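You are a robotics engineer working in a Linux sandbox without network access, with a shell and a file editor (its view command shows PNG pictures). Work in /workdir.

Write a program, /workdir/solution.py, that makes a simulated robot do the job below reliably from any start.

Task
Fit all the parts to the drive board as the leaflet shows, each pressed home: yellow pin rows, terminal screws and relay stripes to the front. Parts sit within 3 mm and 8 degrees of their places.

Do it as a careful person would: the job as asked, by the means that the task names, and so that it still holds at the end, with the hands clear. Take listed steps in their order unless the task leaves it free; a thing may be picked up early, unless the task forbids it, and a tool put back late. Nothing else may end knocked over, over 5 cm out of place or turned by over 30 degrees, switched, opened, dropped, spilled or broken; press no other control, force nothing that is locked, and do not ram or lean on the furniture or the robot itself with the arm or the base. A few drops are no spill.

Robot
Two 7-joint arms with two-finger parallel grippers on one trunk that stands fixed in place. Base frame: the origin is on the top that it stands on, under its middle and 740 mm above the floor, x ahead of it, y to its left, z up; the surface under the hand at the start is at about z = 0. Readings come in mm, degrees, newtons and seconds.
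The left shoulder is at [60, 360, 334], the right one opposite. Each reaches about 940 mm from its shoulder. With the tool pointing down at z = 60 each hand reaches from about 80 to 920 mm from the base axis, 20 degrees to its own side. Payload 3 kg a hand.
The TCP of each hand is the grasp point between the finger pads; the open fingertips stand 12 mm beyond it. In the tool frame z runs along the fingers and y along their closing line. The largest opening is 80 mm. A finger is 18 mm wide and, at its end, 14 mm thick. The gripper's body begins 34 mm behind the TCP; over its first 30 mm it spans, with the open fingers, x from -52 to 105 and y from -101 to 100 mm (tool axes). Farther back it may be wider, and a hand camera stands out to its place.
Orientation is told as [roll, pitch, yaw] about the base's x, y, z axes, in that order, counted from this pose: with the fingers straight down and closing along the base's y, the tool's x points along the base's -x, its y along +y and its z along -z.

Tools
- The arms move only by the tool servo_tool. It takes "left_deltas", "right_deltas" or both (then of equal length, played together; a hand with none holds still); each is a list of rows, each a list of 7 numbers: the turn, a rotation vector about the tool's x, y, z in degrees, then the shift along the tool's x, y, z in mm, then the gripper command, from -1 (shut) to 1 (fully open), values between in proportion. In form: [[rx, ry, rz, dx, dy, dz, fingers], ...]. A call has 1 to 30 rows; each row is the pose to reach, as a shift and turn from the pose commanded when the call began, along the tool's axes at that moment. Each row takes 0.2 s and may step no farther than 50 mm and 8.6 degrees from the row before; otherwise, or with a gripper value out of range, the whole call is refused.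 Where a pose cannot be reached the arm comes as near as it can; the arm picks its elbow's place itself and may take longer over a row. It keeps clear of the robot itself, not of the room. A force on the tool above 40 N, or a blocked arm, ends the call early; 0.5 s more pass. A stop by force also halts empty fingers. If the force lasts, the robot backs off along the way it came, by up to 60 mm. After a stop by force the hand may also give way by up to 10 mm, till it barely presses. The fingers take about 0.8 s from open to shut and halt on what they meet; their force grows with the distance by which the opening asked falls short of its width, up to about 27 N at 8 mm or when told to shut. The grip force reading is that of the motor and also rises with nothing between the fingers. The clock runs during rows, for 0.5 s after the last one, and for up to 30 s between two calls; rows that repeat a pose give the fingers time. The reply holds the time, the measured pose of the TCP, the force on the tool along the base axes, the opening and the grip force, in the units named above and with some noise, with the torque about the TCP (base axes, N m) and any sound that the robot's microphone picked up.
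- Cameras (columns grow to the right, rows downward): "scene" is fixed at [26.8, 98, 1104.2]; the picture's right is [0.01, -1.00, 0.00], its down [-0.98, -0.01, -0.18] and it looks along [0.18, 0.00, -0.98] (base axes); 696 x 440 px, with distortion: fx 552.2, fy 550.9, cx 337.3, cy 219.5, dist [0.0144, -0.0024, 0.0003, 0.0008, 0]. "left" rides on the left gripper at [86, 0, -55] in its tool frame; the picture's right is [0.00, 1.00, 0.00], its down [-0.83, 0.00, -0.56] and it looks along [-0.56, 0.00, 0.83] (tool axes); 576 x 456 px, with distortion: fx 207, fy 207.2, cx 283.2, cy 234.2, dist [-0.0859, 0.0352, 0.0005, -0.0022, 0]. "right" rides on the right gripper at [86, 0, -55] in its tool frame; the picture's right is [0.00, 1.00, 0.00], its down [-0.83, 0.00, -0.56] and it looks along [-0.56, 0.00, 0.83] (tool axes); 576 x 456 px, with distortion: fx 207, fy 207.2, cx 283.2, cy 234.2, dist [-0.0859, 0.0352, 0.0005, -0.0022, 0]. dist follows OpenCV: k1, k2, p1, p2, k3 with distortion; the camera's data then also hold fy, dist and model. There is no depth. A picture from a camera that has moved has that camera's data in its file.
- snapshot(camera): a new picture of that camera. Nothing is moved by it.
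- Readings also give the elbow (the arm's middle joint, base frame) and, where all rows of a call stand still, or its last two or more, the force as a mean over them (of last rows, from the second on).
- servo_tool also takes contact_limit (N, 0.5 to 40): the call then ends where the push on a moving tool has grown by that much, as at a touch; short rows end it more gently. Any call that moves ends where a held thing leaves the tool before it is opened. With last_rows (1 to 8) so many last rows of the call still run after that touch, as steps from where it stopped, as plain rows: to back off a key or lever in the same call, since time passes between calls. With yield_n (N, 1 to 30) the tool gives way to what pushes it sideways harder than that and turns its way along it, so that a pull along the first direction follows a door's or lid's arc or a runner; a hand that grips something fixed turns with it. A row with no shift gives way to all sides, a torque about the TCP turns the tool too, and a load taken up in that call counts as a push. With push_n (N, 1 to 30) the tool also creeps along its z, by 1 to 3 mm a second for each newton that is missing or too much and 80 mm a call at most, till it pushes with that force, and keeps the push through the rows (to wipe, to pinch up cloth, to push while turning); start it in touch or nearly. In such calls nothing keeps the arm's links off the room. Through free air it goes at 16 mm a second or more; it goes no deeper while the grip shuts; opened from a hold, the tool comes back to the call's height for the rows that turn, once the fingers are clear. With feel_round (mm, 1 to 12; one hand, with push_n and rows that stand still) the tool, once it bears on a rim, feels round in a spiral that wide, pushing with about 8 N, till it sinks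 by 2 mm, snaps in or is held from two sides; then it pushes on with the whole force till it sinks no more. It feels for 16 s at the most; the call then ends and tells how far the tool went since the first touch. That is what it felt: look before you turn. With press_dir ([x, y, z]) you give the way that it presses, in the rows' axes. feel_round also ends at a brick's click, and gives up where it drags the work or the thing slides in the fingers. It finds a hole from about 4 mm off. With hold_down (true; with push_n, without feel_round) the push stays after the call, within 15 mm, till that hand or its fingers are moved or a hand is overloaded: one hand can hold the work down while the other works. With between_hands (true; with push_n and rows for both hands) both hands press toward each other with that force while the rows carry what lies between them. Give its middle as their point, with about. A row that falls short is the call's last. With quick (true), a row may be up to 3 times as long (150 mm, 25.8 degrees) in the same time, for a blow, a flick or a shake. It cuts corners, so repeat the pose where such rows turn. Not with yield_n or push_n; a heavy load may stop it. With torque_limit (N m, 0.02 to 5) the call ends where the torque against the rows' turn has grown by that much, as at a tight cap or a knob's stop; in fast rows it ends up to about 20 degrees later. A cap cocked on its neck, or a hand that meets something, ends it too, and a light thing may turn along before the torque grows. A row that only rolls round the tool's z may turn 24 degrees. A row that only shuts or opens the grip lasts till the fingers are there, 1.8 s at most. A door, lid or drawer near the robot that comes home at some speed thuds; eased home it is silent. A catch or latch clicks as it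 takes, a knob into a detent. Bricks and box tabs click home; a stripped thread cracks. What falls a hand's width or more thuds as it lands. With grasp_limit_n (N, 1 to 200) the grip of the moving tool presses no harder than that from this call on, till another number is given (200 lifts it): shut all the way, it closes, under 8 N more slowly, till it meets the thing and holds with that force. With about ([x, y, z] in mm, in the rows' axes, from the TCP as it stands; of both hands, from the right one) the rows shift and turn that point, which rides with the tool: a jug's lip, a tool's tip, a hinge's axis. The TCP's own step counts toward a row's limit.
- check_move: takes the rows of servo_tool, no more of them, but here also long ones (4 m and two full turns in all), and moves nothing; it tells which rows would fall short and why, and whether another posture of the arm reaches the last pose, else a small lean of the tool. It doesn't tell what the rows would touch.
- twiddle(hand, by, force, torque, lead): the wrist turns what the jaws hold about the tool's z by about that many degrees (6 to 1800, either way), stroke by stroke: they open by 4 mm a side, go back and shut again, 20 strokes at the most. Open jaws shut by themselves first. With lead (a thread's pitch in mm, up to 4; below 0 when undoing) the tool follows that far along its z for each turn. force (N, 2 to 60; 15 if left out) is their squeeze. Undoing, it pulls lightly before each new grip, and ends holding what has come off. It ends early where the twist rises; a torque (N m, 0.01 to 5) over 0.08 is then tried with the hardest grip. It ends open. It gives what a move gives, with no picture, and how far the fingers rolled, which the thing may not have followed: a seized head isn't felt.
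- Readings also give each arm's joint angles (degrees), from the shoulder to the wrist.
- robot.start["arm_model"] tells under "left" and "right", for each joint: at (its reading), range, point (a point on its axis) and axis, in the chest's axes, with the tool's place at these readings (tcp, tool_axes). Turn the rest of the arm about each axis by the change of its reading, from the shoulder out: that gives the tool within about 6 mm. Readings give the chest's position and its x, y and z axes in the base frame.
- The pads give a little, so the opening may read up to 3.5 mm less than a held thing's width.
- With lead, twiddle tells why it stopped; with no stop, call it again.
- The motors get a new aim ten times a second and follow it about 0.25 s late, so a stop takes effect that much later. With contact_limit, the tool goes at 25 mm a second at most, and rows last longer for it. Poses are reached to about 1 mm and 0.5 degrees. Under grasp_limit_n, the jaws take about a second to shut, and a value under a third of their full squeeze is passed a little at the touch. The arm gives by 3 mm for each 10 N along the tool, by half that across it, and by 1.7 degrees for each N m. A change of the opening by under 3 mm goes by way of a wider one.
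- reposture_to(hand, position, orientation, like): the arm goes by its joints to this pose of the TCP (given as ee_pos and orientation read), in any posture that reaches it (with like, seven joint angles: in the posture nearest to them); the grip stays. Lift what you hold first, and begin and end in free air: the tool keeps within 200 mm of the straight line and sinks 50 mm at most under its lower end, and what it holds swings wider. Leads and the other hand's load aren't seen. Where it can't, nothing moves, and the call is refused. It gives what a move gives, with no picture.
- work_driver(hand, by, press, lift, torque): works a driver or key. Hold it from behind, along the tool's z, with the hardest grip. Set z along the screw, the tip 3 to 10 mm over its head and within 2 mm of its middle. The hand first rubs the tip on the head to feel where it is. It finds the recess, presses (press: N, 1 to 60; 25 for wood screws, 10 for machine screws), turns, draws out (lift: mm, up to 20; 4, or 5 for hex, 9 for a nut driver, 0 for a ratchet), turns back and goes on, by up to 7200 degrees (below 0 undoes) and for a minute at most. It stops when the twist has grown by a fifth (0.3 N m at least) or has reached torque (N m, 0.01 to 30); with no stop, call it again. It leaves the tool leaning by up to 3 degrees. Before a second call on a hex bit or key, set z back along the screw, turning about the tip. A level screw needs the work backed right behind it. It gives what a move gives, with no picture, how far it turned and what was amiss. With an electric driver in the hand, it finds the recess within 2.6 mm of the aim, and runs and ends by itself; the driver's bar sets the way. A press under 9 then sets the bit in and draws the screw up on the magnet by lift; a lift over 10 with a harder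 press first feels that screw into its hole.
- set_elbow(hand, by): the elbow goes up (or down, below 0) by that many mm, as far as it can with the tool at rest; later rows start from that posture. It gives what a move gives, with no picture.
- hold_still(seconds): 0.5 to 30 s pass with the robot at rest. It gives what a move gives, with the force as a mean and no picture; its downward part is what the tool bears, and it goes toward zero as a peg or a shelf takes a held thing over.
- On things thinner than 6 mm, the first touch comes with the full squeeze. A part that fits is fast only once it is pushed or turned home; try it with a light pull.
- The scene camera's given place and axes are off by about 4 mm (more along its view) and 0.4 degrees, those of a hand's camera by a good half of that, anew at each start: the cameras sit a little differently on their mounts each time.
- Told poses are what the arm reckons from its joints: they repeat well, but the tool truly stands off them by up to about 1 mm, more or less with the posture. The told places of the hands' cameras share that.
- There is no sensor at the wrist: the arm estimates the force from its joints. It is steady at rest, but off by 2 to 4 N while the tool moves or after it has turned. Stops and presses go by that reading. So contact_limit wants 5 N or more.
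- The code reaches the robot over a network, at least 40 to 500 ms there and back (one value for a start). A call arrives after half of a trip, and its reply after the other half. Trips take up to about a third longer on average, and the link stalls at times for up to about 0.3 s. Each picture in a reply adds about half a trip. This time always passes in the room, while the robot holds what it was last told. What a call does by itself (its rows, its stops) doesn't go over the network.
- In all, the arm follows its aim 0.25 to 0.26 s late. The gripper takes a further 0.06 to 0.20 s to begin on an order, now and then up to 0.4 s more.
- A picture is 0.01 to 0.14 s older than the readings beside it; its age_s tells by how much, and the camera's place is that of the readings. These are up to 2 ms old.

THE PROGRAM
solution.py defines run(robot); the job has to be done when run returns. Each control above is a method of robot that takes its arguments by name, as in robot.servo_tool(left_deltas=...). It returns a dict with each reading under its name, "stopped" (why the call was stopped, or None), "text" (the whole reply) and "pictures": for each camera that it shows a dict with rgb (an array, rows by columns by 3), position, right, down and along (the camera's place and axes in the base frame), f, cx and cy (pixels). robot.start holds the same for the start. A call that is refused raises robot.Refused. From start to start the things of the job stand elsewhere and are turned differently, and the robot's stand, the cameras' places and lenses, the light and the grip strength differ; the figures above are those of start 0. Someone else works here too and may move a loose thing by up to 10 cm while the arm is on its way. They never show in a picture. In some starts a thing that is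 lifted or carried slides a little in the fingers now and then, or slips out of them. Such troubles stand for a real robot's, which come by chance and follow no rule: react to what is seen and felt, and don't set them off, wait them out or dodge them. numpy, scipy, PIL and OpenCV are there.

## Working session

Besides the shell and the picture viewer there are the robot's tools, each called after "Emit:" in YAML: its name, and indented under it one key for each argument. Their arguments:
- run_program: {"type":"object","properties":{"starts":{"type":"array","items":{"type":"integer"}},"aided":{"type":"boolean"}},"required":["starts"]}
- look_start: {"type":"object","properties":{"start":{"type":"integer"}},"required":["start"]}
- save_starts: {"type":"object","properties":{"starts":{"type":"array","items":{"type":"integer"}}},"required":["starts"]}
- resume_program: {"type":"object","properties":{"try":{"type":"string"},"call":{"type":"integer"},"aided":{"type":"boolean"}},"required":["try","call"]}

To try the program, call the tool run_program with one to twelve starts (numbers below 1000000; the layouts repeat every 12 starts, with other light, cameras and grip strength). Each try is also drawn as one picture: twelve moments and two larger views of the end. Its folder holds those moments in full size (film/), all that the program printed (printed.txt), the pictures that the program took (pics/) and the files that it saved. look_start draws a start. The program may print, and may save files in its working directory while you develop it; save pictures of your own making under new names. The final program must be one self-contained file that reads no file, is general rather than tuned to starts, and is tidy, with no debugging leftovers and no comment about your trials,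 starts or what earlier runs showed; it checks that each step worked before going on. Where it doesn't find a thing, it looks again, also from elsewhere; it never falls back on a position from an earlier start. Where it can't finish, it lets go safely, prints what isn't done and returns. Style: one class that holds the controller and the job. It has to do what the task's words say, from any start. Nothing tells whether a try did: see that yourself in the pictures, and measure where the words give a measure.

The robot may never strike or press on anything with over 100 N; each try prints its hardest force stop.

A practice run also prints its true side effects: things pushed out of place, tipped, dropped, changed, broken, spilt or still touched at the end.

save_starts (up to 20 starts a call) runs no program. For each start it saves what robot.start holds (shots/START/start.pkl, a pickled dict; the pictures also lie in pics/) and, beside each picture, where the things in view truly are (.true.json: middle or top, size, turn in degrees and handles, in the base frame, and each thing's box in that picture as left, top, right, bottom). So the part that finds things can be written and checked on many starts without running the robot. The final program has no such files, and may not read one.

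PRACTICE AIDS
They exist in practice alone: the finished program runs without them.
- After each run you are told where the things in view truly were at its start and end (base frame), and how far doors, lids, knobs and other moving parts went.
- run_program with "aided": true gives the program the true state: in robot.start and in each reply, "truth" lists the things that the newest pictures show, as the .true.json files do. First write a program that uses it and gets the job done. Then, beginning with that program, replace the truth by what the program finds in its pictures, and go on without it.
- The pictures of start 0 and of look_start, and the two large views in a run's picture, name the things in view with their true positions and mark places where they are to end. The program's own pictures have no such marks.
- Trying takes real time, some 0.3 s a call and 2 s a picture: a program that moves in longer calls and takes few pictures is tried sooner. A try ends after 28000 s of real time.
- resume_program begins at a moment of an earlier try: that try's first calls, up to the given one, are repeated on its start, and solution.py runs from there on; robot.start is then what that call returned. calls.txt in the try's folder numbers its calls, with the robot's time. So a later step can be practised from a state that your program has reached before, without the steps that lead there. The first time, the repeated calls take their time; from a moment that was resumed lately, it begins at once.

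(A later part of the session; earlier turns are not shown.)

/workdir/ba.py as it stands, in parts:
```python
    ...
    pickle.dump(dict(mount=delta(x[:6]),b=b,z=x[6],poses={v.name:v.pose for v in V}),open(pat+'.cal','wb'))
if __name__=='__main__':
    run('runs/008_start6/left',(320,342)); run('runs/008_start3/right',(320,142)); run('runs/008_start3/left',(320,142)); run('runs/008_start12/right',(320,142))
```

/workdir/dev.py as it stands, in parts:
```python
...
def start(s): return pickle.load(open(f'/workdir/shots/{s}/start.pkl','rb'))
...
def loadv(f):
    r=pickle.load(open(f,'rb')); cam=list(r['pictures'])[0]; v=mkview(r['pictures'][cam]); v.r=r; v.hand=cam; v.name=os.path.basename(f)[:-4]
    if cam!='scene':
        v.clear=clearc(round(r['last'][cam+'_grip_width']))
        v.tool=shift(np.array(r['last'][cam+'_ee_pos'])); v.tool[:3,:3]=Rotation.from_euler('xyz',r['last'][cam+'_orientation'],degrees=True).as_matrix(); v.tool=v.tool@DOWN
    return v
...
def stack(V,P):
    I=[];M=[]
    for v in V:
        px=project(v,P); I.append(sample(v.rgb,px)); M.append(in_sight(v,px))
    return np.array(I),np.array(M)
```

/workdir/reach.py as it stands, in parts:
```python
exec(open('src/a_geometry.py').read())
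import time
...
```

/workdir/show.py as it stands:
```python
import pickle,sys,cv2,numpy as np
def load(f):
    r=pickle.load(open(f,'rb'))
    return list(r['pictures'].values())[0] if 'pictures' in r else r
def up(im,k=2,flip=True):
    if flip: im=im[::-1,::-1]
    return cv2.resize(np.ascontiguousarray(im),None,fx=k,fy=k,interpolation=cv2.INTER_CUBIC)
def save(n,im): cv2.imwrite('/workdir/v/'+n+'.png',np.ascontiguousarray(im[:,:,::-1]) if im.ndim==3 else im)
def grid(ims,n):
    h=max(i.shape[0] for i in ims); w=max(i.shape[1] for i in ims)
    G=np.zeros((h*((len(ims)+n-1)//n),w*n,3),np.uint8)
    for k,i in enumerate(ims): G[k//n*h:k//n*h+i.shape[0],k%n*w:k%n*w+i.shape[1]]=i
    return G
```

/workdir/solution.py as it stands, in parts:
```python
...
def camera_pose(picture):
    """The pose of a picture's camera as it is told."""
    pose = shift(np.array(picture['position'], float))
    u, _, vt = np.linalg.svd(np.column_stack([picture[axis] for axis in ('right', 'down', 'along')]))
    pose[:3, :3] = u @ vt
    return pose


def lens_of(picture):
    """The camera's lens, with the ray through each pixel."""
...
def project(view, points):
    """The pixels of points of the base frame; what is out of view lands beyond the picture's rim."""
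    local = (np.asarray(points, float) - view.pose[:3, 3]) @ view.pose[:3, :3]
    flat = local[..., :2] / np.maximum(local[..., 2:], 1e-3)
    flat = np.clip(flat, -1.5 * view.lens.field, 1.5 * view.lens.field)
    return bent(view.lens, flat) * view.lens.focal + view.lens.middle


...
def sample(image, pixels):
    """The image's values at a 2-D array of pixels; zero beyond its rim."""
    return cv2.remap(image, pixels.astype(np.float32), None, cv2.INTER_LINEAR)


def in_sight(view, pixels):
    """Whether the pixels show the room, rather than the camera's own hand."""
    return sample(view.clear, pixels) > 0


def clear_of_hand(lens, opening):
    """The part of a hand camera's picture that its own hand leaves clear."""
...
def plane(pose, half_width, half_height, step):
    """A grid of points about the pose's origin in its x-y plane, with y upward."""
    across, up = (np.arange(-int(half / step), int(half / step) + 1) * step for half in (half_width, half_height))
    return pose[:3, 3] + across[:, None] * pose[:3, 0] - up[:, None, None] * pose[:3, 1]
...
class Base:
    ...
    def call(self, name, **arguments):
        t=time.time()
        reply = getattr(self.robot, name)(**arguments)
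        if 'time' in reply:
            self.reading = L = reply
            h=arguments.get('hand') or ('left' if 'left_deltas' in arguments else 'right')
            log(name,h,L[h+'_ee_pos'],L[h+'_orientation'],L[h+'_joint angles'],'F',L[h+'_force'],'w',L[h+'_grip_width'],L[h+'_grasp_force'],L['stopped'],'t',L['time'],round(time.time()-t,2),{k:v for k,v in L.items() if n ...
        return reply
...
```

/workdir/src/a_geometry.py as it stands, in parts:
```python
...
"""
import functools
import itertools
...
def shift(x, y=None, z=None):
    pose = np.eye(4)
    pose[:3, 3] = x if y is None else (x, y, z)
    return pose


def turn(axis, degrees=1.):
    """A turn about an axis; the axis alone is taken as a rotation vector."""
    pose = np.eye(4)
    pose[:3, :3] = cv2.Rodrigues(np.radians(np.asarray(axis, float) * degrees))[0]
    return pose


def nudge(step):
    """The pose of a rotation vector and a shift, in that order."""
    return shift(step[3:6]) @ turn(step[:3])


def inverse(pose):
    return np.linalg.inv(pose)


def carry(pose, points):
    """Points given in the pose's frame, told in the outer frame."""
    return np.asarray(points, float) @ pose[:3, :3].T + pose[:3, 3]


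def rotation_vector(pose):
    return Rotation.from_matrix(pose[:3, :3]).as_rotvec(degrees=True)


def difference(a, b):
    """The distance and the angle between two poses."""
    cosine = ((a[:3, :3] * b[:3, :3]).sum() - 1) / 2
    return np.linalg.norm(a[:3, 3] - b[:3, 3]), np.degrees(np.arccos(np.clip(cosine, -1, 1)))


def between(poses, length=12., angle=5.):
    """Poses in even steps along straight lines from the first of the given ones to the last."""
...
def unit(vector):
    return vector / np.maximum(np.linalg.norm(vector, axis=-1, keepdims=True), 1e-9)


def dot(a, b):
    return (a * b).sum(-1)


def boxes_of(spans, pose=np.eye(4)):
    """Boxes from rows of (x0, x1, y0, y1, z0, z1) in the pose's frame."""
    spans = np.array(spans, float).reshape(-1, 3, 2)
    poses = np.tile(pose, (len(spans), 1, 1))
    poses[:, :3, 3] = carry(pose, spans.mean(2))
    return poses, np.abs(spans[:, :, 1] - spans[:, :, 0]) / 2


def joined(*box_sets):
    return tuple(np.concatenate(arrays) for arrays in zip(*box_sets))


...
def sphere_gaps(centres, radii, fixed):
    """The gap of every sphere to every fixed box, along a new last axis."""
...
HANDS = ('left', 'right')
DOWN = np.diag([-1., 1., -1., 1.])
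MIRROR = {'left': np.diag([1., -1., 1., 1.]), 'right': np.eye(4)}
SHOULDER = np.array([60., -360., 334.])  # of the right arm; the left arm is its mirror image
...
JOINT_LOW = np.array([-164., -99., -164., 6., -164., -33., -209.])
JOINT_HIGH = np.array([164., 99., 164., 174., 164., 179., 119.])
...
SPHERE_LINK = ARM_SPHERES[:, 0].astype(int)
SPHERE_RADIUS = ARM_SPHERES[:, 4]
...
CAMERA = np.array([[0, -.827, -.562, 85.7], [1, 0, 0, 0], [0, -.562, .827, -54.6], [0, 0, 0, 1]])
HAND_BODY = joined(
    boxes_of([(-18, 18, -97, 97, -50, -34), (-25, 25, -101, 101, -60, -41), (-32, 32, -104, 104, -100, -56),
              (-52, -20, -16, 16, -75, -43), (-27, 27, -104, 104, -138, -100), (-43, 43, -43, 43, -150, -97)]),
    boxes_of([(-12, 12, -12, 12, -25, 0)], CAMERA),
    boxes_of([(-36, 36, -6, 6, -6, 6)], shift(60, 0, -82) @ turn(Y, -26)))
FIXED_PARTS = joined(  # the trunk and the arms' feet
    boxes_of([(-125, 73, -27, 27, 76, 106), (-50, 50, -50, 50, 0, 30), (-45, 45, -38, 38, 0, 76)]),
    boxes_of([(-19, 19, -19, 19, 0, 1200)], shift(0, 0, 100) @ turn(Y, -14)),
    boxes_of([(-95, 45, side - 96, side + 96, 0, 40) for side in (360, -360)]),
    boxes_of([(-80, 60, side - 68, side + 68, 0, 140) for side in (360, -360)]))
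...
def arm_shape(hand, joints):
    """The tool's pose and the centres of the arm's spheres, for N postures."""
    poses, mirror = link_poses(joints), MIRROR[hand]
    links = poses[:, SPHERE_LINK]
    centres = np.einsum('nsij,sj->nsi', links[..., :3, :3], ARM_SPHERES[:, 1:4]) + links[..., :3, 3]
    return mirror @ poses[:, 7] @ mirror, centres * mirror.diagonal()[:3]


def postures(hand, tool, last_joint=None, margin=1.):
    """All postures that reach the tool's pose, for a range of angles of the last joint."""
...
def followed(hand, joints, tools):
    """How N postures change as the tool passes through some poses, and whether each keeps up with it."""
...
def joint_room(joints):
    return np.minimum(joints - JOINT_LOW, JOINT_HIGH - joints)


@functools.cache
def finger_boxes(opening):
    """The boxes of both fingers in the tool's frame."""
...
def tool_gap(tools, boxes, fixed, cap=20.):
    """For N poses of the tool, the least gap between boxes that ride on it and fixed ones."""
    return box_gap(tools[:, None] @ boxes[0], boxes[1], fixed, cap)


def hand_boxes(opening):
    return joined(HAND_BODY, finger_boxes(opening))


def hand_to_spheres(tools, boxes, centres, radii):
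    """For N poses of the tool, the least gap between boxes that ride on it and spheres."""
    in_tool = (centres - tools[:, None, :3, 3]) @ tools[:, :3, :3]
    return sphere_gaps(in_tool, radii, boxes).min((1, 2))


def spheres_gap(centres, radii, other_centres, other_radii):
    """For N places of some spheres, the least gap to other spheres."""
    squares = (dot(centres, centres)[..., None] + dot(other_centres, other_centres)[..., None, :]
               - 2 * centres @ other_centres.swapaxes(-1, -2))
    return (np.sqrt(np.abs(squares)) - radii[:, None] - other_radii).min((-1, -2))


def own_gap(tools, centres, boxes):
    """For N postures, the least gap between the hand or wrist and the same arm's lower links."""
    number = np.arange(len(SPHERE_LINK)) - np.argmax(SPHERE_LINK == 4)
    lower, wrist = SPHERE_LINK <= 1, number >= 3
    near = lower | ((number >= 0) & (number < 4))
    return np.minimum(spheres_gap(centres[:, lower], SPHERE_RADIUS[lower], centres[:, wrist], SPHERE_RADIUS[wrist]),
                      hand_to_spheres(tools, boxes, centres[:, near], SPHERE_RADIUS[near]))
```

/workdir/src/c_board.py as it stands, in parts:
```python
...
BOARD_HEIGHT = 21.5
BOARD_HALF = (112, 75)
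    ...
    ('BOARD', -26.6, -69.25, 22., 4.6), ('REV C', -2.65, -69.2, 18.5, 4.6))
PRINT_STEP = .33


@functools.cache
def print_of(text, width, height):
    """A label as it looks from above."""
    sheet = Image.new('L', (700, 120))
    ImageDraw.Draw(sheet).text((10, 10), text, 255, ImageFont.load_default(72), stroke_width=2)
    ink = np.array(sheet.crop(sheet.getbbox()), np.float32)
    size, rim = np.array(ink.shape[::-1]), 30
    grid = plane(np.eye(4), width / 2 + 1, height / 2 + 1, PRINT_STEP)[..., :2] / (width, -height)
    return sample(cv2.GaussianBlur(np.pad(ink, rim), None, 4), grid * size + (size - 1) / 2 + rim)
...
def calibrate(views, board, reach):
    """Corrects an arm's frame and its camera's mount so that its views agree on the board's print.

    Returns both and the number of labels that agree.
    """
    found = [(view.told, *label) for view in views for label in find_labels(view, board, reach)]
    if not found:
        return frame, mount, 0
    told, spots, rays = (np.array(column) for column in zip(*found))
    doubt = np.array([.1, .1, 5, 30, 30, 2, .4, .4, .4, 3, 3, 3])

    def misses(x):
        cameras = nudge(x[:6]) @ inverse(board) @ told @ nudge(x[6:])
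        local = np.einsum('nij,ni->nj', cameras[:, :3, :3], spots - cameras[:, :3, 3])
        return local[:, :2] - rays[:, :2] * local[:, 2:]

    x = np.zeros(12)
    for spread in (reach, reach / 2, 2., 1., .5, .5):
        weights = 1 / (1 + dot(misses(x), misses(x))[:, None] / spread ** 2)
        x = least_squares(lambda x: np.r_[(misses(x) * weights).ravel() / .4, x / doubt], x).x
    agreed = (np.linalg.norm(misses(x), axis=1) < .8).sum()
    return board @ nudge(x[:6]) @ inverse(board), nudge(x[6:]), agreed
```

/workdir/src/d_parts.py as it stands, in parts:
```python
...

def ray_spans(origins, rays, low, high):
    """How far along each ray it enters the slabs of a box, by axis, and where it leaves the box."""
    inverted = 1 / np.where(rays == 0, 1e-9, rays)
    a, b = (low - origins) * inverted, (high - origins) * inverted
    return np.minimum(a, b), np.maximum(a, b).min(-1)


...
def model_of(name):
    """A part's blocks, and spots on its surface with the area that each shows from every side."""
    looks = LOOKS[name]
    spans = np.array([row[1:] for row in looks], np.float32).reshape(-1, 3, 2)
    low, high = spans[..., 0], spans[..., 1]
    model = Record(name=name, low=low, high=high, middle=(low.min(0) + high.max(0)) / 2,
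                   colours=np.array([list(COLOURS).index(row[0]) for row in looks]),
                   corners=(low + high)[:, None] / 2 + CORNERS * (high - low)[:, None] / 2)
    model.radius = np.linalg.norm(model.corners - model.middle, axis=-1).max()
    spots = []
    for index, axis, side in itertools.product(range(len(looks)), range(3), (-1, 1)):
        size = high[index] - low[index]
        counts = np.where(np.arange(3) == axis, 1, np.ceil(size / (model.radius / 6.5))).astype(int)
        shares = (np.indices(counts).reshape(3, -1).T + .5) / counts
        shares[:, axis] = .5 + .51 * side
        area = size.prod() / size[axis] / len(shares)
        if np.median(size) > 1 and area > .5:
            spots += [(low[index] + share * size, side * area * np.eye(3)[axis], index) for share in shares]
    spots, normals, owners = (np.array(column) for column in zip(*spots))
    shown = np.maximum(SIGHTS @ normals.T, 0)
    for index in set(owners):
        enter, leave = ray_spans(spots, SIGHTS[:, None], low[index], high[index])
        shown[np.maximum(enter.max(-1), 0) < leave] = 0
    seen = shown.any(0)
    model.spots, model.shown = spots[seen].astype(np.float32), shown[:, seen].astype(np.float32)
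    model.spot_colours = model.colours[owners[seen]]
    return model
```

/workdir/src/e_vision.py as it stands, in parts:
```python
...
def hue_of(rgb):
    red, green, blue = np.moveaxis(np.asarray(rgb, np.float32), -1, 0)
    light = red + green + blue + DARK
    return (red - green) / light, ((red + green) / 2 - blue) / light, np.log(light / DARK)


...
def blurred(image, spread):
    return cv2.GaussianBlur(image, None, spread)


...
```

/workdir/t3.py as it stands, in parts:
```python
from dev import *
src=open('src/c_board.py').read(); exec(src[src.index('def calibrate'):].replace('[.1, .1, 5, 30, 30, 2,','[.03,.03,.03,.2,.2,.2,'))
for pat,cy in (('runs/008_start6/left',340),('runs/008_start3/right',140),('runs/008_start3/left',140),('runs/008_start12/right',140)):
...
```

View /workdir/v/a.png

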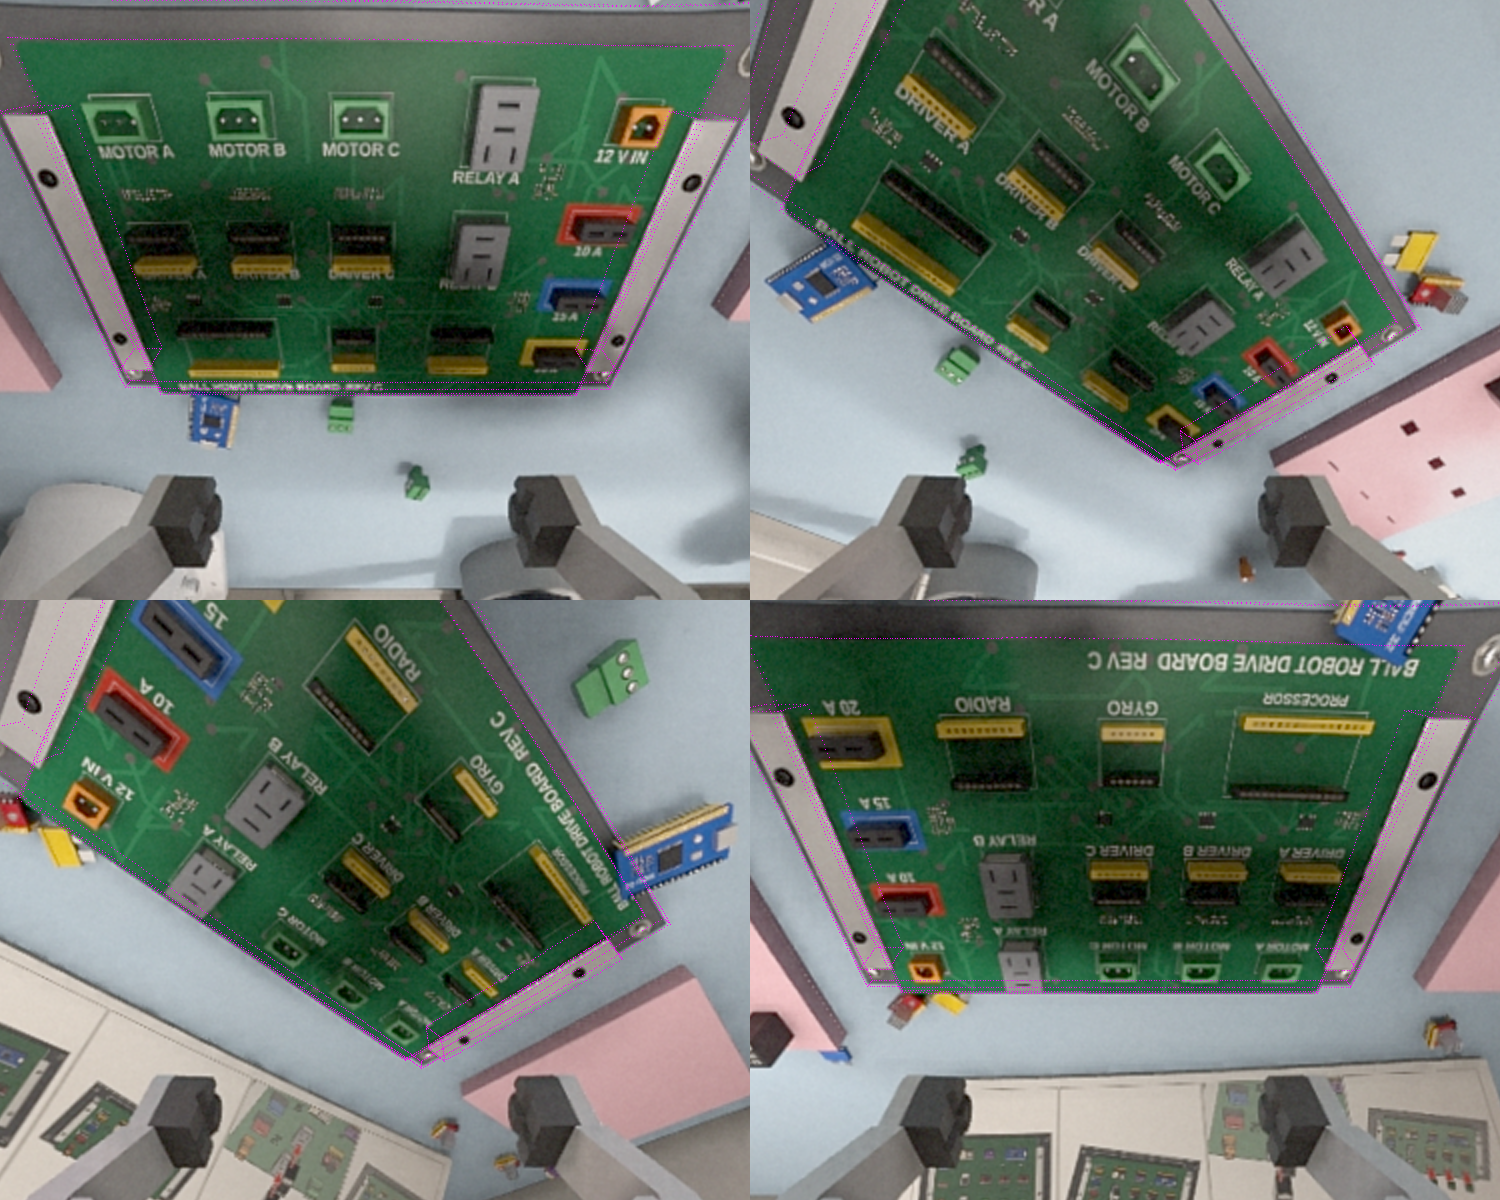

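```bash
cd /workdir && python3 - <<'E'
p='src/c_board.py'; s=open(p).read()
s=s.replace("""PRINT_STEP = .33
""","""PRINT_STEP = .33
FITTINGS = (  # in the leaflet's order: the part, its socket's x, y and height, and how deep the part goes in
    ('white radio module', 42, -42, 8.5, 6), ('purple gyro module', -8, -42, 8.5, 6),
    ('blue processor module', -66, -42, 8.5, 6), *[('red driver module', x, 8, 8.5, 6) for x in (-84, -44, -4)],
    ('yellow blade fuse', 90, -46, 8.5, 6.5), ('blue blade fuse', 90, -14, 8.5, 6.5),
    ('red blade fuse', 90, 18, 8.5, 6.5),
    ('orange terminal plug', 90, 54, 8.5, 8), *[('green terminal plug', x, 54, 8.5, 8) for x in (-84, -44, -4)],
    *[('black relay', 42, y, 10.5, 9) for y in (52, 8)])
BOARD_BOXES = boxes_of([(-142, 142, -85, 85, -BOARD_HEIGHT, -15.5), (-112, 112, -75, 75, -1.6, 0),
                        (111, 127, -56, 56, -15.5, 3), (-127, -111, -56, 56, -15.5, 3)])
""")
s=s.replace("""    if not found:
        return frame, mount, 0
""","""    if not found:
        return np.eye(4), np.eye(4), 0
""")
open(p,'w').write(s)
p='src/a_geometry.py'; s=open(p).read()
s=s.replace('''def joined(*box_sets):
    return tuple(np.concatenate(arrays) for arrays in zip(*box_sets))
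''','''NO_BOXES = boxes_of([])


def joined(*box_sets):
    return tuple(np.concatenate(arrays) for arrays in zip(NO_BOXES, *box_sets))


def placed(pose, boxes):
    return pose @ boxes[0], boxes[1]


def ray_spans(origins, rays, low, high):
    """How far along each ray it enters a box, and where it leaves it."""
    inverted = 1 / np.where(rays == 0, 1e-9, rays)
    a, b = (low - origins) * inverted, (high - origins) * inverted
    return np.maximum(np.minimum(a, b).max(-1), 0), np.maximum(a, b).min(-1)


def ray_reach(origins, rays, boxes):
    """How far each ray goes till it meets one of the boxes."""
    reach = np.full(rays.shape[:-1], np.inf)
    for pose, half in zip(*boxes):
        enter, leave = ray_spans(carry(inverse(pose), origins), rays @ pose[:3, :3], -half, half)
        reach = np.where(enter < leave, np.minimum(reach, enter), reach)
    return reach
''')
open(p,'w').write(s)
p='src/d_parts.py'; s=open(p).read()
i=s.index('def ray_spans'); j=s.index('@functools.cache\ndef model_of')
s=s[:i]+s[j:]
s=s.replace("shown[np.maximum(enter.max(-1), 0) < leave] = 0","shown[enter < leave] = 0")
open(p,'w').write(s)
E
cat > src/f_room.py <<'E'


# ---------------------------------------------------------------- the table and what stands on it

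MAP_STEP = 4.
TALLEST = 300.


def table_cells(height, step=MAP_STEP):
    """A level grid of points over all that the arms can reach."""
    return plane(shift(400, 100, height), 520, 900, step)


def disc(width, step=MAP_STEP):
    return cv2.getStructuringElement(cv2.MORPH_ELLIPSE, (int(width / step) | 1,) * 2)


def opened(mask, width, step=MAP_STEP):
    """The mask without what is narrower than a width."""
    return cv2.morphologyEx(mask.astype(np.uint8), cv2.MORPH_OPEN, disc(width, step)) > 0


def closed(mask, width, step=MAP_STEP):
    return ~opened(~mask, width, step)


def pieces(mask):
    """The connected pieces of a mask, the largest first."""
    labels, count = ndimage.label(mask)
    return [labels == k + 1 for k in np.argsort(-np.bincount(labels.ravel())[1:])]


def rectangle(points):
    """The pose and the half sizes of the least level rectangle round some points, its long side along x."""
    (x, y), size, angle = cv2.minAreaRect(points[:, :2].astype(np.float32))
    return shift(x, y, 0) @ turn(Z, angle + 90 * (size[0] < size[1])), np.sort(size)[::-1] / 2


def block_over(points, top, rim=0.):
    pose, (x, y) = rectangle(points)
    return boxes_of([(-x - rim, x + rim, -y - rim, y + rim, 0, top)], pose)


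def masked(view, boxes, spheres=()):
    """The view without what some boxes and the arms' spheres hide."""
    eye, rays = view.pose[:3, 3], unit(view.lens.rays[2::4, 2::4] @ view.pose[:3, :3].T)
    hidden = np.isfinite(ray_reach(eye, rays, boxes))
    for centres in spheres:
        tangents = np.sqrt(np.abs(dot(centres - eye, centres - eye) - (SPHERE_RADIUS + 6) ** 2))
        hidden |= (rays @ (centres - eye).T > tangents).any(-1)
    hidden = cv2.resize(hidden.astype(np.float32), view.lens.size) > 0
    return Record(**{**vars(view), 'clear': view.clear * ~hidden})


def tints(view):
    """How blue and how green each pixel is."""
    a, b, _ = hue_of(blurred(view.rgb, 1.))
    return -a - b, b / 2 - .75 * a


def share(views, pictures, points):
    """At each point of a grid, the mean of the pictures that show it, near ones weighing more."""
    total = weight = 0.
    for view, picture in zip(views, pictures):
        pixels = project(view, points)
        near = in_sight(view, pixels) / dot(points - view.pose[:3, 3], points - view.pose[:3, 3])
        total, weight = total + near * sample(picture.astype(np.float32), pixels), weight + near
    return total / (weight + 1e-12)


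def table_pictures(views):
    """Where each view shows the bare table, which is the bluest of the pale surfaces that its camera sees."""
    blue, green = np.stack([tints(view) for view in views], 1)
    pale = (np.abs(green) < .045) & (blue < .24) & np.array([view.clear > 0 for view in views])
    hands = np.array([view.hand for view in views])
    level = {hand: np.percentile(blue[hands == hand][pale[hands == hand]], 92) for hand in set(hands)}
    return [pale[k] & (blue[k] > level[hand] - .065) for k, hand in enumerate(hands)]


def find_walls(views):
    """The table, and walls just beyond its far edge and its ends."""
    cells = table_cells(0)
    table = opened(share(views, table_pictures(views), cells) > .5, 30)
    xs, ys = cells[0, table.sum(0) * MAP_STEP > 50, 0], cells[table.sum(1) * MAP_STEP > 100, 0, 1]
    far, left, right = xs.max(initial=650) + 5, ys.max(initial=520) + 14, ys.min(initial=-760) - 14
    return boxes_of([(-900, 1500, -1500, 1500, -200, 0), (far, 1500, -1500, 1500, 0, 2000),
                     (-900, 1500, left, 1500, 0, 2000), (-900, 1500, -1500, right, 0, 2000)])


def find_board(views):
    """The rough pose of the one green face of the board's size, or None."""
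    cells = table_cells(BOARD_HEIGHT)
    green = share(views, [tints(view)[1] > .08 for view in views], cells) > .5
    for piece in pieces(opened(closed(green, 24), 60)):
        pose, half = rectangle(cells[piece])
        if np.abs(half - BOARD_HALF).max() < 12:
            return shift(0, 0, BOARD_HEIGHT) @ pose @ turn(Z, 180 * (pose[0, 1] < 0))
    return None
E
cat > src/h_motion.py <<'E'


# ---------------------------------------------------------------- the controller and the job

PARKED = np.array([0., -15., 0., 85., 0., 110., 0.])
JOINT_REACH = np.radians([800., 800., 550., 550., 280., 280., 130.])  # how far a degree of each joint moves the hand
FREE_AIR = 52.  # the gap that the hand keeps when the arm goes by its joints


class Setback(Exception):
    """A step that could not be done as planned."""


class Assembler:
    """Finds the parts and fits them, with one arm at work at a time while the other is parked."""

    def __init__(self, robot):
        self.robot, self.reading = robot, robot.start
        self.random = np.random.default_rng(0)
        self.arms = [Record(name=hand, frame=np.eye(4), mount=np.eye(4), calibrated=False, offsets=[],
                            opening=self.reading[hand + '_grip_width'], held=None,
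                            lens=lens_of(robot.start['pictures'][hand])) for hand in HANDS]
        for self.arm in self.arms:
            self.arm.aim, self.arm.rest = self.tool(), self.joints()
        self.fixed = joined(FIXED_PARTS, boxes_of([(-45, 45, -30, 30, -50, 10)],
                                                  camera_pose(robot.start['pictures']['scene'])))
        self.walls = self.clutter = self.supports = NO_BOXES
        self.board = None
        self.things = []

    # ------------------------------------------------------------ readings and clearances

    def tool(self):
        """The measured pose of the working hand."""
        pose = shift(np.array(self.reading[self.arm.name + '_ee_pos']))
        angles = self.reading[self.arm.name + '_orientation']
        pose[:3, :3] = Rotation.from_euler('xyz', angles, degrees=True).as_matrix()
        return self.arm.frame @ pose @ DOWN

    def joints(self):
        return np.array(self.reading[self.arm.name + '_joint angles'], float)

    def width(self):
        return self.reading[self.arm.name + '_grip_width']

    def obstacles(self, *but):
        """All that stands in the room, but for some things."""
        return joined(self.fixed, self.walls, self.clutter, self.supports,
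                      *[thing.boxes for thing in self.things if not any(thing is other for other in but)])

    def riding(self):
        """The working hand with what it holds, in the tool's frame."""
        held = self.arm.held
        hand = hand_boxes(round(max(self.arm.opening, self.width())))
        return joined(hand, placed(held.pose, held.model.boxes)) if held else hand

    def slack(self, arm, joints):
        """For N postures, the room that an arm's links have beyond their margins."""
        other = self.arms[arm is self.arms[0]]
        other_tool, other_centres = (a[0] for a in arm_shape(other.name, other.rest))
        other_hand = placed(other_tool, HAND_BODY)
        tools, centres = arm_shape(arm.name, joints)
        moving = SPHERE_LINK >= 1
        room = joined(self.fixed, self.walls, self.clutter, self.supports, other_hand)
        return np.min([sphere_gaps(centres[:, moving], SPHERE_RADIUS[moving], room).min((1, 2)) - 14,
                       spheres_gap(centres, SPHERE_RADIUS, other_centres, SPHERE_RADIUS) - 20,
                       hand_to_spheres(tools, HAND_BODY, other_centres, SPHERE_RADIUS) - 15,
                       tool_gap(tools, hand_boxes(40), other_hand, 80) - 30,
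                       own_gap(tools, centres, hand_boxes(40)) - 8], 0)

    def ease(self, arm, joints, poses):
        """For N postures, how easily the arm follows the tool through some poses; below zero if it can't."""
        track, keeps_up = followed(arm.name, joints, between(poses, 20., 7.))
        slack = self.slack(arm, track.reshape(-1, 7)).reshape(len(joints), -1).min(1)
        return np.where(keeps_up, np.minimum(slack, joint_room(track).min((1, 2)) - 1), -np.inf)

    def postures_for(self, arm, poses):
        """The postures at the first of some poses from which an arm can pass through them, and their ease."""
        joints = postures(arm.name, poses[-1])
        if len(joints):
            ease = np.minimum(self.slack(arm, joints), joint_room(joints).min(1))
            joints = joints[ease > 0][np.argsort(self.strain(joints, ease)[ease > 0])][:24:2]
        if not len(joints):
            return joints, np.zeros(0)
        ease = self.ease(arm, joints, [poses[-1], *poses[::-1]])
        joints = followed(arm.name, joints, between([poses[-1], *poses[::-1]], 20., 7.))[0][:, -1]
        return joints[ease > 0], ease[ease > 0]

    @staticmethod
    def strain(joints, ease):
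        return np.maximum(22 - ease, 0) ** 2 + np.linalg.norm(joints * (.5, .2, 1, 0, .6, 0, 0), axis=-1)

    def in_free_air(self, pose, riding):
        """Poses near a given one at which the hand is well clear of everything, the nearest first."""
        ways = unit(np.array([Z, Z - pose[:3, 2], *[Z + turn(Z, angle)[:3, 0] * lean
                                                    for lean in (.7, 2) for angle in range(0, 360, 45)]]))
        lengths = np.arange(0, 250, 8.)
        tools = np.array([shift(way * length) @ pose for way in ways for length in lengths])
        gaps = tool_gap(tools, riding, self.obstacles(), FREE_AIR + 1).reshape(len(ways), -1)
        usable = (gaps > FREE_AIR) & (np.minimum.accumulate(gaps, 1) >= np.minimum(gaps[:, :1] - .5, 5))
        ends = sorted((row.argmax() + 2 * (k > 0), k * len(lengths) + row.argmax())
                      for k, row in enumerate(usable) if row.any())
        return [tools[index] for _, index in ends[:1 if gaps[0, 0] > FREE_AIR else 4]]

    # ------------------------------------------------------------ moving

    def slide(self, *goals, step=30., rest=0, **options):
        """Moves the tool along straight lines. With a contact limit, it tells whether the tool met something."""
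        arm = self.arm
        poses = list(between([arm.aim, *(goals or [arm.aim])], step, 6.))
        poses += poses[-1:] * rest
        for first in range(0, len(poses), 28):
            moves = inverse(arm.aim) @ poses[first:first + 28]
            rows = np.array([[*rotation_vector(move), *move[:3, 3], min(arm.opening / 40 - 1, 1)] for move in moves])
            self.reading = self.robot.servo_tool(**{arm.name + '_deltas': rows.tolist()}, **options)
            arm.aim = self.tool() if self.reading['stopped'] else arm.aim @ moves[-1]
            if self.reading['stopped']:
                if 'contact_limit' not in options:
                    raise Setback(f"the {arm.name} arm stopped: {self.reading['stopped']}")
                return True
        return False

    def is_clear(self, way):
        """Whether the hand keeps a gap along a way, which may be narrow only toward a narrow end."""
        tools = np.array([way[0], *between(way, 6., 3.)])
        gaps = tool_gap(tools, self.riding(), self.obstacles(), 12)
        steps = np.arange(len(gaps))
        return (gaps >= np.minimum(np.minimum(gaps[0] + steps, gaps[-1] + steps[::-1]) - 2, 10)).all()

    def go(self, *poses):
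        """Brings the tool to the first of some poses, in a posture from which it can follow the others."""
        arm, goal = self.arm, poses[0]
        heights = max(arm.aim[2, 3], goal[2, 3]) + np.array([0, 25, 60])
        ways = [[arm.aim, goal]] + [[arm.aim, *[shift(0, 0, z - end[2, 3]) @ end for end in (arm.aim, goal)], goal]
                                    for z in heights]
        way = next(filter(self.is_clear, ways), None)
        ease = self.ease(arm, self.joints()[None], [*way, *poses[1:]])[0] if way else -1
        if ease < 12 and self.go_round(poses, better_than=ease + 3 if ease > 0 else 0):
            way = [arm.aim, goal] if max(difference(arm.aim, goal)) > 2 else [arm.aim]
        elif ease <= 0:
            raise Setback(f'the {arm.name} arm finds no way there')
        if way[1:]:
            self.slide(*way[1:])
        miss = inverse(arm.aim) @ self.tool()
        if max(difference(miss, np.eye(4))) > 4:
            arm.aim = self.tool()
            raise Setback(f'the {arm.name} arm fell short')
        arm.aim = arm.aim @ nudge(.4 * np.r_[rotation_vector(miss), miss[:3, 3]])

    def go_round(self, poses, better_than):
        """Brings the arm by its joints to free air near the first of some poses, if that suits them better."""
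        for entry in self.in_free_air(poses[0], self.riding()):
            joints, ease = self.postures_for(self.arm, [entry, *poses])
            joints, ease = joints[ease > better_than], ease[ease > better_than]
            costs = self.strain(joints, ease) + .5 * np.linalg.norm(joints - self.joints(), axis=1)
            if any(self.swing(posture) for posture in joints[np.argsort(costs)[:2]]):
                return True
        return False

    def swing(self, posture):
        """Brings the arm to a posture through free air; tells whether there was a way."""
        arm = self.arm
        for exit_ in self.in_free_air(arm.aim, self.riding()):
            way_out = [arm.aim, exit_]
            present = self.ease(arm, self.joints()[None], [arm.aim, arm.aim])[0]
            if self.ease(arm, self.joints()[None], way_out)[0] >= min(present, 0) - 3:
                break
        else:
            return False
        last = followed(arm.name, self.joints()[None], between(way_out))[0][0, -1]
        route = self.route(last, posture)
        if route and difference(*way_out)[0] > 1:
            self.slide(exit_)
        for node in route:
            count = int(np.abs((node - last)[:6]).max() // 70) + 1
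            for joints in np.linspace(last, node, count + 1)[1:]:
                pose = arm_shape(arm.name, joints)[0][0] @ DOWN
                angles = Rotation.from_matrix(pose[:3, :3]).as_euler('xyz', degrees=True)
                try:
                    self.reading = self.robot.reposture_to(hand=arm.name, position=pose[:3, 3].tolist(),
                                                           orientation=angles.tolist(), like=joints.tolist())
                except self.robot.Refused as refusal:
                    raise Setback(f'the {arm.name} arm did not move: {refusal}') from None
                arm.aim = self.tool()
                if self.reading['stopped']:
                    raise Setback(f"the {arm.name} arm stopped: {self.reading['stopped']}")
            last = node
        return bool(route)

    def route(self, start, goal):
        """Postures that lead from one to another in straight moves of the joints; none if no way is found."""
        riding, obstacles, ends = self.riding(), self.obstacles(), np.array([start, goal])

        def room(joints, gap):
            tools = arm_shape(self.arm.name, joints)[0]
            return np.minimum(self.slack(self.arm, joints) - 10, tool_gap(tools, riding, obstacles, gap + 1) - gap)

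        def free(a, b):
            way = np.linspace(a, b, int(np.linalg.norm((b - a) * JOINT_REACH) / 15) + 2)
            away = np.linalg.norm((way[:, None] - ends) * JOINT_REACH, axis=-1)
            allowed = np.minimum(0, (tight + away / 25).min(1))
            return all((room(way[::every], 40) >= allowed[::every]).all() for every in (8, 1))

        tight = np.minimum(room(ends, 40), 0) - 1
        if free(start, goal):
            return [goal]
        trees = [[[start]], [[goal]]]
        for attempt in range(300):
            mine, other = trees[attempt % 2], trees[1 - attempt % 2]
            aim = self.random.dirichlet((1, 1, 1)) @ [start, goal, PARKED]
            aim = np.clip(aim + self.random.normal(size=7) * min(50, 5 + attempt / 3), JOINT_LOW + 8, JOINT_HIGH - 8)
            branch = min(mine, key=lambda way: np.linalg.norm((way[-1] - aim) * JOINT_REACH))
            nodes = branch[-1] + np.outer((1, .5, .2), aim - branch[-1])
            node = next((node for node in nodes[room(nodes, FREE_AIR) > 0] if free(branch[-1], node)), None)
            if node is None:
                continue
            mine.append(branch + [node])
            twin = min(other, key=lambda way: np.linalg.norm((way[-1] - node) * JOINT_REACH))
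            if free(node, twin[-1]):
                way, short, at = (mine[-1] + twin[::-1])[::-1 if attempt % 2 else 1], [], 0
                while at < len(way) - 1:
                    at = next(k for k in range(len(way) - 1, at, -1) if k == at + 1 or free(way[at], way[k]))
                    short.append(way[at])
                return short
        return []

    def park(self):
        if np.abs(self.joints() - PARKED).max() > 15 and not self.swing(PARKED):
            raise Setback(f'the {self.arm.name} arm finds no way to its parking place')
        self.arm.rest = self.joints()

    def use(self, arm):
        if arm is not self.arm:
            self.park()
            self.arm = arm
E
cat > src/i_look.py <<'E'

    # ------------------------------------------------------------ looking

    def snapshot(self, picture=None):
        """A view from the working hand's camera."""
        arm = self.arm
        picture = picture or self.robot.snapshot(camera=arm.name)['pictures'][arm.name]
        told = camera_pose(picture)
        arm.offsets.append((told - inverse(arm.frame) @ self.tool() @ CAMERA)[:3, 3])
        told = shift(-np.mean(arm.offsets, 0)) @ told
        view = Record(hand=arm.name, rgb=np.ascontiguousarray(picture['rgb']), lens=arm.lens, told=told,
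                      pose=arm.frame @ told @ arm.mount, clear=clear_of_hand(arm.lens, round(self.width())))
        return masked(view, NO_BOXES, [arm_shape(hand, self.reading[hand + '_joint angles'])[1][0] for hand in HANDS])

    def look_at(self, point, distance, earlier=(), field=.75, lowest=30, subject=None):
        """A view of a point from about a distance, from a side that earlier views haven't shown.

        The point is seen within a field about the picture's clear middle, from higher than the lowest angle.
        """
        arm, random, count = self.arm, self.random, 900
        arm.opening = 0.
        angles = random.uniform((-180, -25, -22), (180, 35, 22), (count, 3))
        tools = np.tile(arm.aim, (count, 1, 1))
        tools[200:, :3, :3] = Rotation.from_euler('ZYX', angles[200:] * (1, -1, 1), True).as_matrix() @ DOWN[:3, :3]
        rays = unit(np.c_[random.uniform(-field, field, (count, 2)) * (1, .5) - (0, .3), np.ones(count)])
        sides = -np.einsum('nij,nj->ni', (tools @ CAMERA)[:, :3, :3], rays)
        distances = distance * (1 + .7 * random.random(count) ** 3)
        tools[:, :3, 3] += point + sides * distances[:, None] - (tools @ CAMERA)[:, :3, 3]
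        usable = (sides[:, 2] > np.sin(np.radians(lowest))) & (tool_gap(tools, self.riding(), self.obstacles()) > 14)
        tools, sides, distances = tools[usable], sides[usable], distances[usable]
        spots = point + np.array([(7, 0, 1), (-7, 0, 1), (0, 7, 1), (0, -7, 1), (0, 0, 4)])[:, None]
        shown = (ray_reach(spots, sides + 0 * spots, self.obstacles(subject)) > distances).mean(0)
        seen_from = np.array([-Z] + [unit(view.pose[:3, 3] - point) for view in earlier])
        novelty = np.minimum(np.degrees(np.arccos(np.clip(sides @ seen_from.T, -1, 1))).min(1), 65)
        effort = np.array([np.dot(difference(arm.aim, tool), (.02, .15)) for tool in tools])
        worth = novelty + 100 * shown - 80 * distances / distance - effort
        tries = 0
        for tool in tools[shown > .3][np.argsort(-worth[shown > .3])][:150]:
            joints = postures(arm.name, tool, margin=5)
            if len(joints) and self.slack(arm, joints[::3]).max() > 3 and tries < 6:
                tries += 1
                with contextlib.suppress(Setback):
                    self.go(tool)
                    return self.snapshot()
        raise Setback(f'the {arm.name} camera cannot get a view')

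    def arms_for(self, point):
        """Both arms, first the one that reaches a point more easily."""
        def awkwardness(arm):
            reach = np.linalg.norm((point - carry(MIRROR[arm.name], SHOULDER))[:2])
            return max(3 * (260 - reach), reach - 700, 0) + 15 * (arm is not self.arm)
        return sorted(self.arms, key=awkwardness)

    def sweep(self, points, distance):
        """Views from above of as many of some points as the cameras can get at."""
        views, points = [], list(points)
        while points:
            nearest = np.argmin([np.linalg.norm(point - self.arm.aim[:3, 3])
                                 + 1e4 * (self.arms_for(point)[0] is not self.arm) for point in points])
            point = points.pop(nearest)
            with contextlib.suppress(Setback):
                self.use(self.arms_for(point)[0])
                views.append(self.look_at(point, distance, field=.25, lowest=66))
        return views

    def survey(self):
        """Maps the walls and the board from high above."""
        views = []
        for self.arm in self.arms:
            views.append(self.snapshot(self.robot.start['pictures'][self.arm.name]))
        for self.arm in self.arms[::-1]:
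            self.arm.opening = 0.
            self.slide(shift(0, 0, max(TALLEST + 50 - self.arm.aim[2, 3], 0)) @ self.arm.aim, rest=2)
            self.park()
            views.append(self.snapshot())
        self.walls = find_walls([masked(view, FIXED_PARTS) for view in views])
        self.clutter = boxes_of([(220, 1500, -1500, 1500, 0, TALLEST - 20)])
        views += self.sweep([np.array([x, y, 0.]) for x in (250, 560) for y in (-300, 0, 300, 600)], 400)
        views = [masked(view, FIXED_PARTS) for view in views]
        self.walls, self.board = find_walls(views), find_board(views)
        return views
E
sed -i 's/^import functools/import contextlib\nimport functools/' src/a_geometry.py
cat > devwrap.py <<'E'


# ======================= development wrapper =======================
import time, pickle, copy
np.set_printoptions(suppress=True, precision=1, linewidth=200, legacy='1.25')
LOG = open('log.txt', 'w')
def log(*a): print(*a, file=LOG, flush=True)
def show(T): return '%s %s' % (T[:3, 3].round(1), Rotation.from_matrix(T[:3, :3]).as_euler('xyz', degrees=True).round(1))
class Spy:
    def __init__(self, robot):
        self.robot, self.start, self.Refused, self.n, self.tape = robot, robot.start, robot.Refused, 0, open('tape.pk', 'wb')
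        self.t0 = time.time(); self.truth = robot.start.get('truth'); self.keep('start', {}, robot.start)
    def keep(self, name, kw, r):
        if isinstance(r, dict): r = {**r, 'pictures': {c: {k: v for k, v in p.items() if k != 'rgb'} for c, p in r.get('pictures', {}).items()}}
        pickle.dump((self.n, name, kw, r), self.tape); self.tape.flush()
    def __getattr__(self, name):
        def call(**kw):
            self.n += 1
            try: r = getattr(self.robot, name)(**kw)
            except self.Refused as e:
                log('  #%d' % self.n, name, 'REFUSED', {k: np.round(v) if k != 'hand' and 'deltas' not in k else '' for k, v in kw.items()}, e); self.keep(name, kw, str(e)); raise
            self.keep(name, kw, r)
            if r.get('truth'): self.truth = r['truth']
            if 'time' in r:
                h = kw.get('hand') or ('left' if 'left_deltas' in kw else 'right')
                extra = {k: v for k, v in r.items() if not k.startswith(('left', 'right', 'chest', 'stop', 'hardest', 'head')) and k not in ('text', 'time', 'truth', 'pictures')}
                dq = ''
                if 'like' in kw: dq = np.abs(np.array(r[h + '_joint angles']) - kw['like']).max().round()
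                elif name == 'servo_tool':
                    a = self.job; q = followed(h, a.joints()[None], np.array([a.arm.aim @ nudge(np.array(row)) for row in kw[h + '_deltas']]))[0][0, -1]
                    dq = np.abs(q - r[h + '_joint angles']).max().round()
                log('  #%d' % self.n, name[:5], h[0], len(kw.get(h + '_deltas', '')), r[h + '_ee_pos'], r[h + '_orientation'], [round(x) for x in r[h + '_joint angles']], 'dq', dq, 'F', r[h + '_force'], 'w', r[h + '_grip_width'], r[h + '_grasp_force'], r['stopped'] or '', 't', r['time'], int(time.time() - self.t0), int(time.process_time()), extra or '')
            return r
        return call
def slim(x):
    if isinstance(x, Record) and hasattr(x, 'rgb') and hasattr(x, 'number'): return dict(view=x.number, hand=x.hand, pose=x.pose, told=x.told, clear=cv2.imencode('.png', x.clear)[1])
    if isinstance(x, Record) and hasattr(x, 'spots'): return dict(model=x.name)
    if isinstance(x, Record): return Record(**{k: slim(v) for k, v in vars(x).items() if k not in ('lens', 'patches')})
    if isinstance(x, (list, tuple)): return type(x)(slim(v) for v in x)
    return x
class Dev(Assembler):
    def __init__(self, robot):
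        super().__init__(Spy(robot)); self.robot.job = self; self.events = open('events.pk', 'wb')
    def snapshot(self, picture=None):
        v = super().snapshot(picture); v.number = self.robot.n if picture is None else 0
        return v
    def event(self, kind, **kw):
        pickle.dump(slim(Record(kind=kind, n=self.robot.n, walls=self.walls, clutter=self.clutter, supports=self.supports, board=self.board, things=self.things, **kw)), self.events); self.events.flush()
_init = Setback.__init__
def _logged(self, *a): log('SETBACK', *a); _init(self, *a)
Setback.__init__ = _logged
E
cat > mk.sh <<'E'
cat src/*.py devwrap.py "$1" > solution.py
E
cat > e6.py <<'E'
def run(robot):
    j = Dev(robot)
    views = j.survey()
    log('walls', j.walls[0][:, :3, 3] - j.walls[1], 'board', j.board if j.board is None else show(j.board))
    j.event('high', views=views)
E
cat > mock.py <<'E'
import sys,os
os.makedirs('/tmp/mock',exist_ok=True)
from dev import start
src=open('/workdir/solution.py').read(); os.chdir('/tmp/mock'); exec(compile(src,'/workdir/solution.py','exec'))
class Mock:
    class Refused(Exception): pass
    def __init__(s,n):
        s.start=start(n); s.r=dict(s.start); s.q={h:np.array(s.r[h+'_joint angles']) for h in HANDS}; s.r['stopped']=None
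    def upd(s,h):
        T=arm_shape(h,s.q[h])[0][0]; s.r=dict(s.r,pictures={}); s.r[h+'_joint angles']=s.q[h].tolist(); s.r[h+'_ee_pos']=T[:3,3].round(1).tolist(); s.r[h+'_orientation']=Rotation.from_matrix((T@DOWN)[:3,:3]).as_euler('xyz',degrees=True).round(1).tolist(); return s.r
    def servo_tool(s,**kw):
        h='left' if 'left_deltas' in kw else 'right'; rows=np.array(kw[h+'_deltas']); T=arm_shape(h,s.q[h])[0][0]
        s.q[h]=followed(h,s.q[h][None],np.array([T@nudge(r) for r in rows]))[0][0,-1]; s.r[h+'_grip_width']=(rows[-1,6]+1)*40; return s.upd(h)
    def reposture_to(s,hand,like,**kw): s.q[hand]=np.array(like); return s.upd(hand)
    def snapshot(s,camera):
        C=arm_shape(camera,s.q[camera])[0][0]@CAMERA
        return dict(pictures={camera:dict(s.start['pictures'][camera],position=C[:3,3],right=C[:3,0],down=C[:3,1],along=C[:3,2])})
if __name__=='__main__':
    run(Mock(int(sys.argv[1]))); print(open('log.txt').read())
E
sh mk.sh e6.py; time python3 mock.py 4 | cut -c1-170
```

```text
Traceback (most recent call last):
  File "/workdir/mock.py", line 3, in <module>
    from dev import start
  File "/workdir/dev.py", line 3, in <module>
    for _f in sorted(glob.glob('/workdir/src/*.py')): exec(compile(open(_f).read(),_f,'exec'))
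                                                           ~~~~~~~^^^^^^^^^^^^^^^^^^^^^^^^^^^
  File "/workdir/src/i_look.py", line 4
    def snapshot(self, picture=None):
IndentationError: unexpected indent

real	0m0.755s
user	0m0.559s
sys	0m0.092s
```

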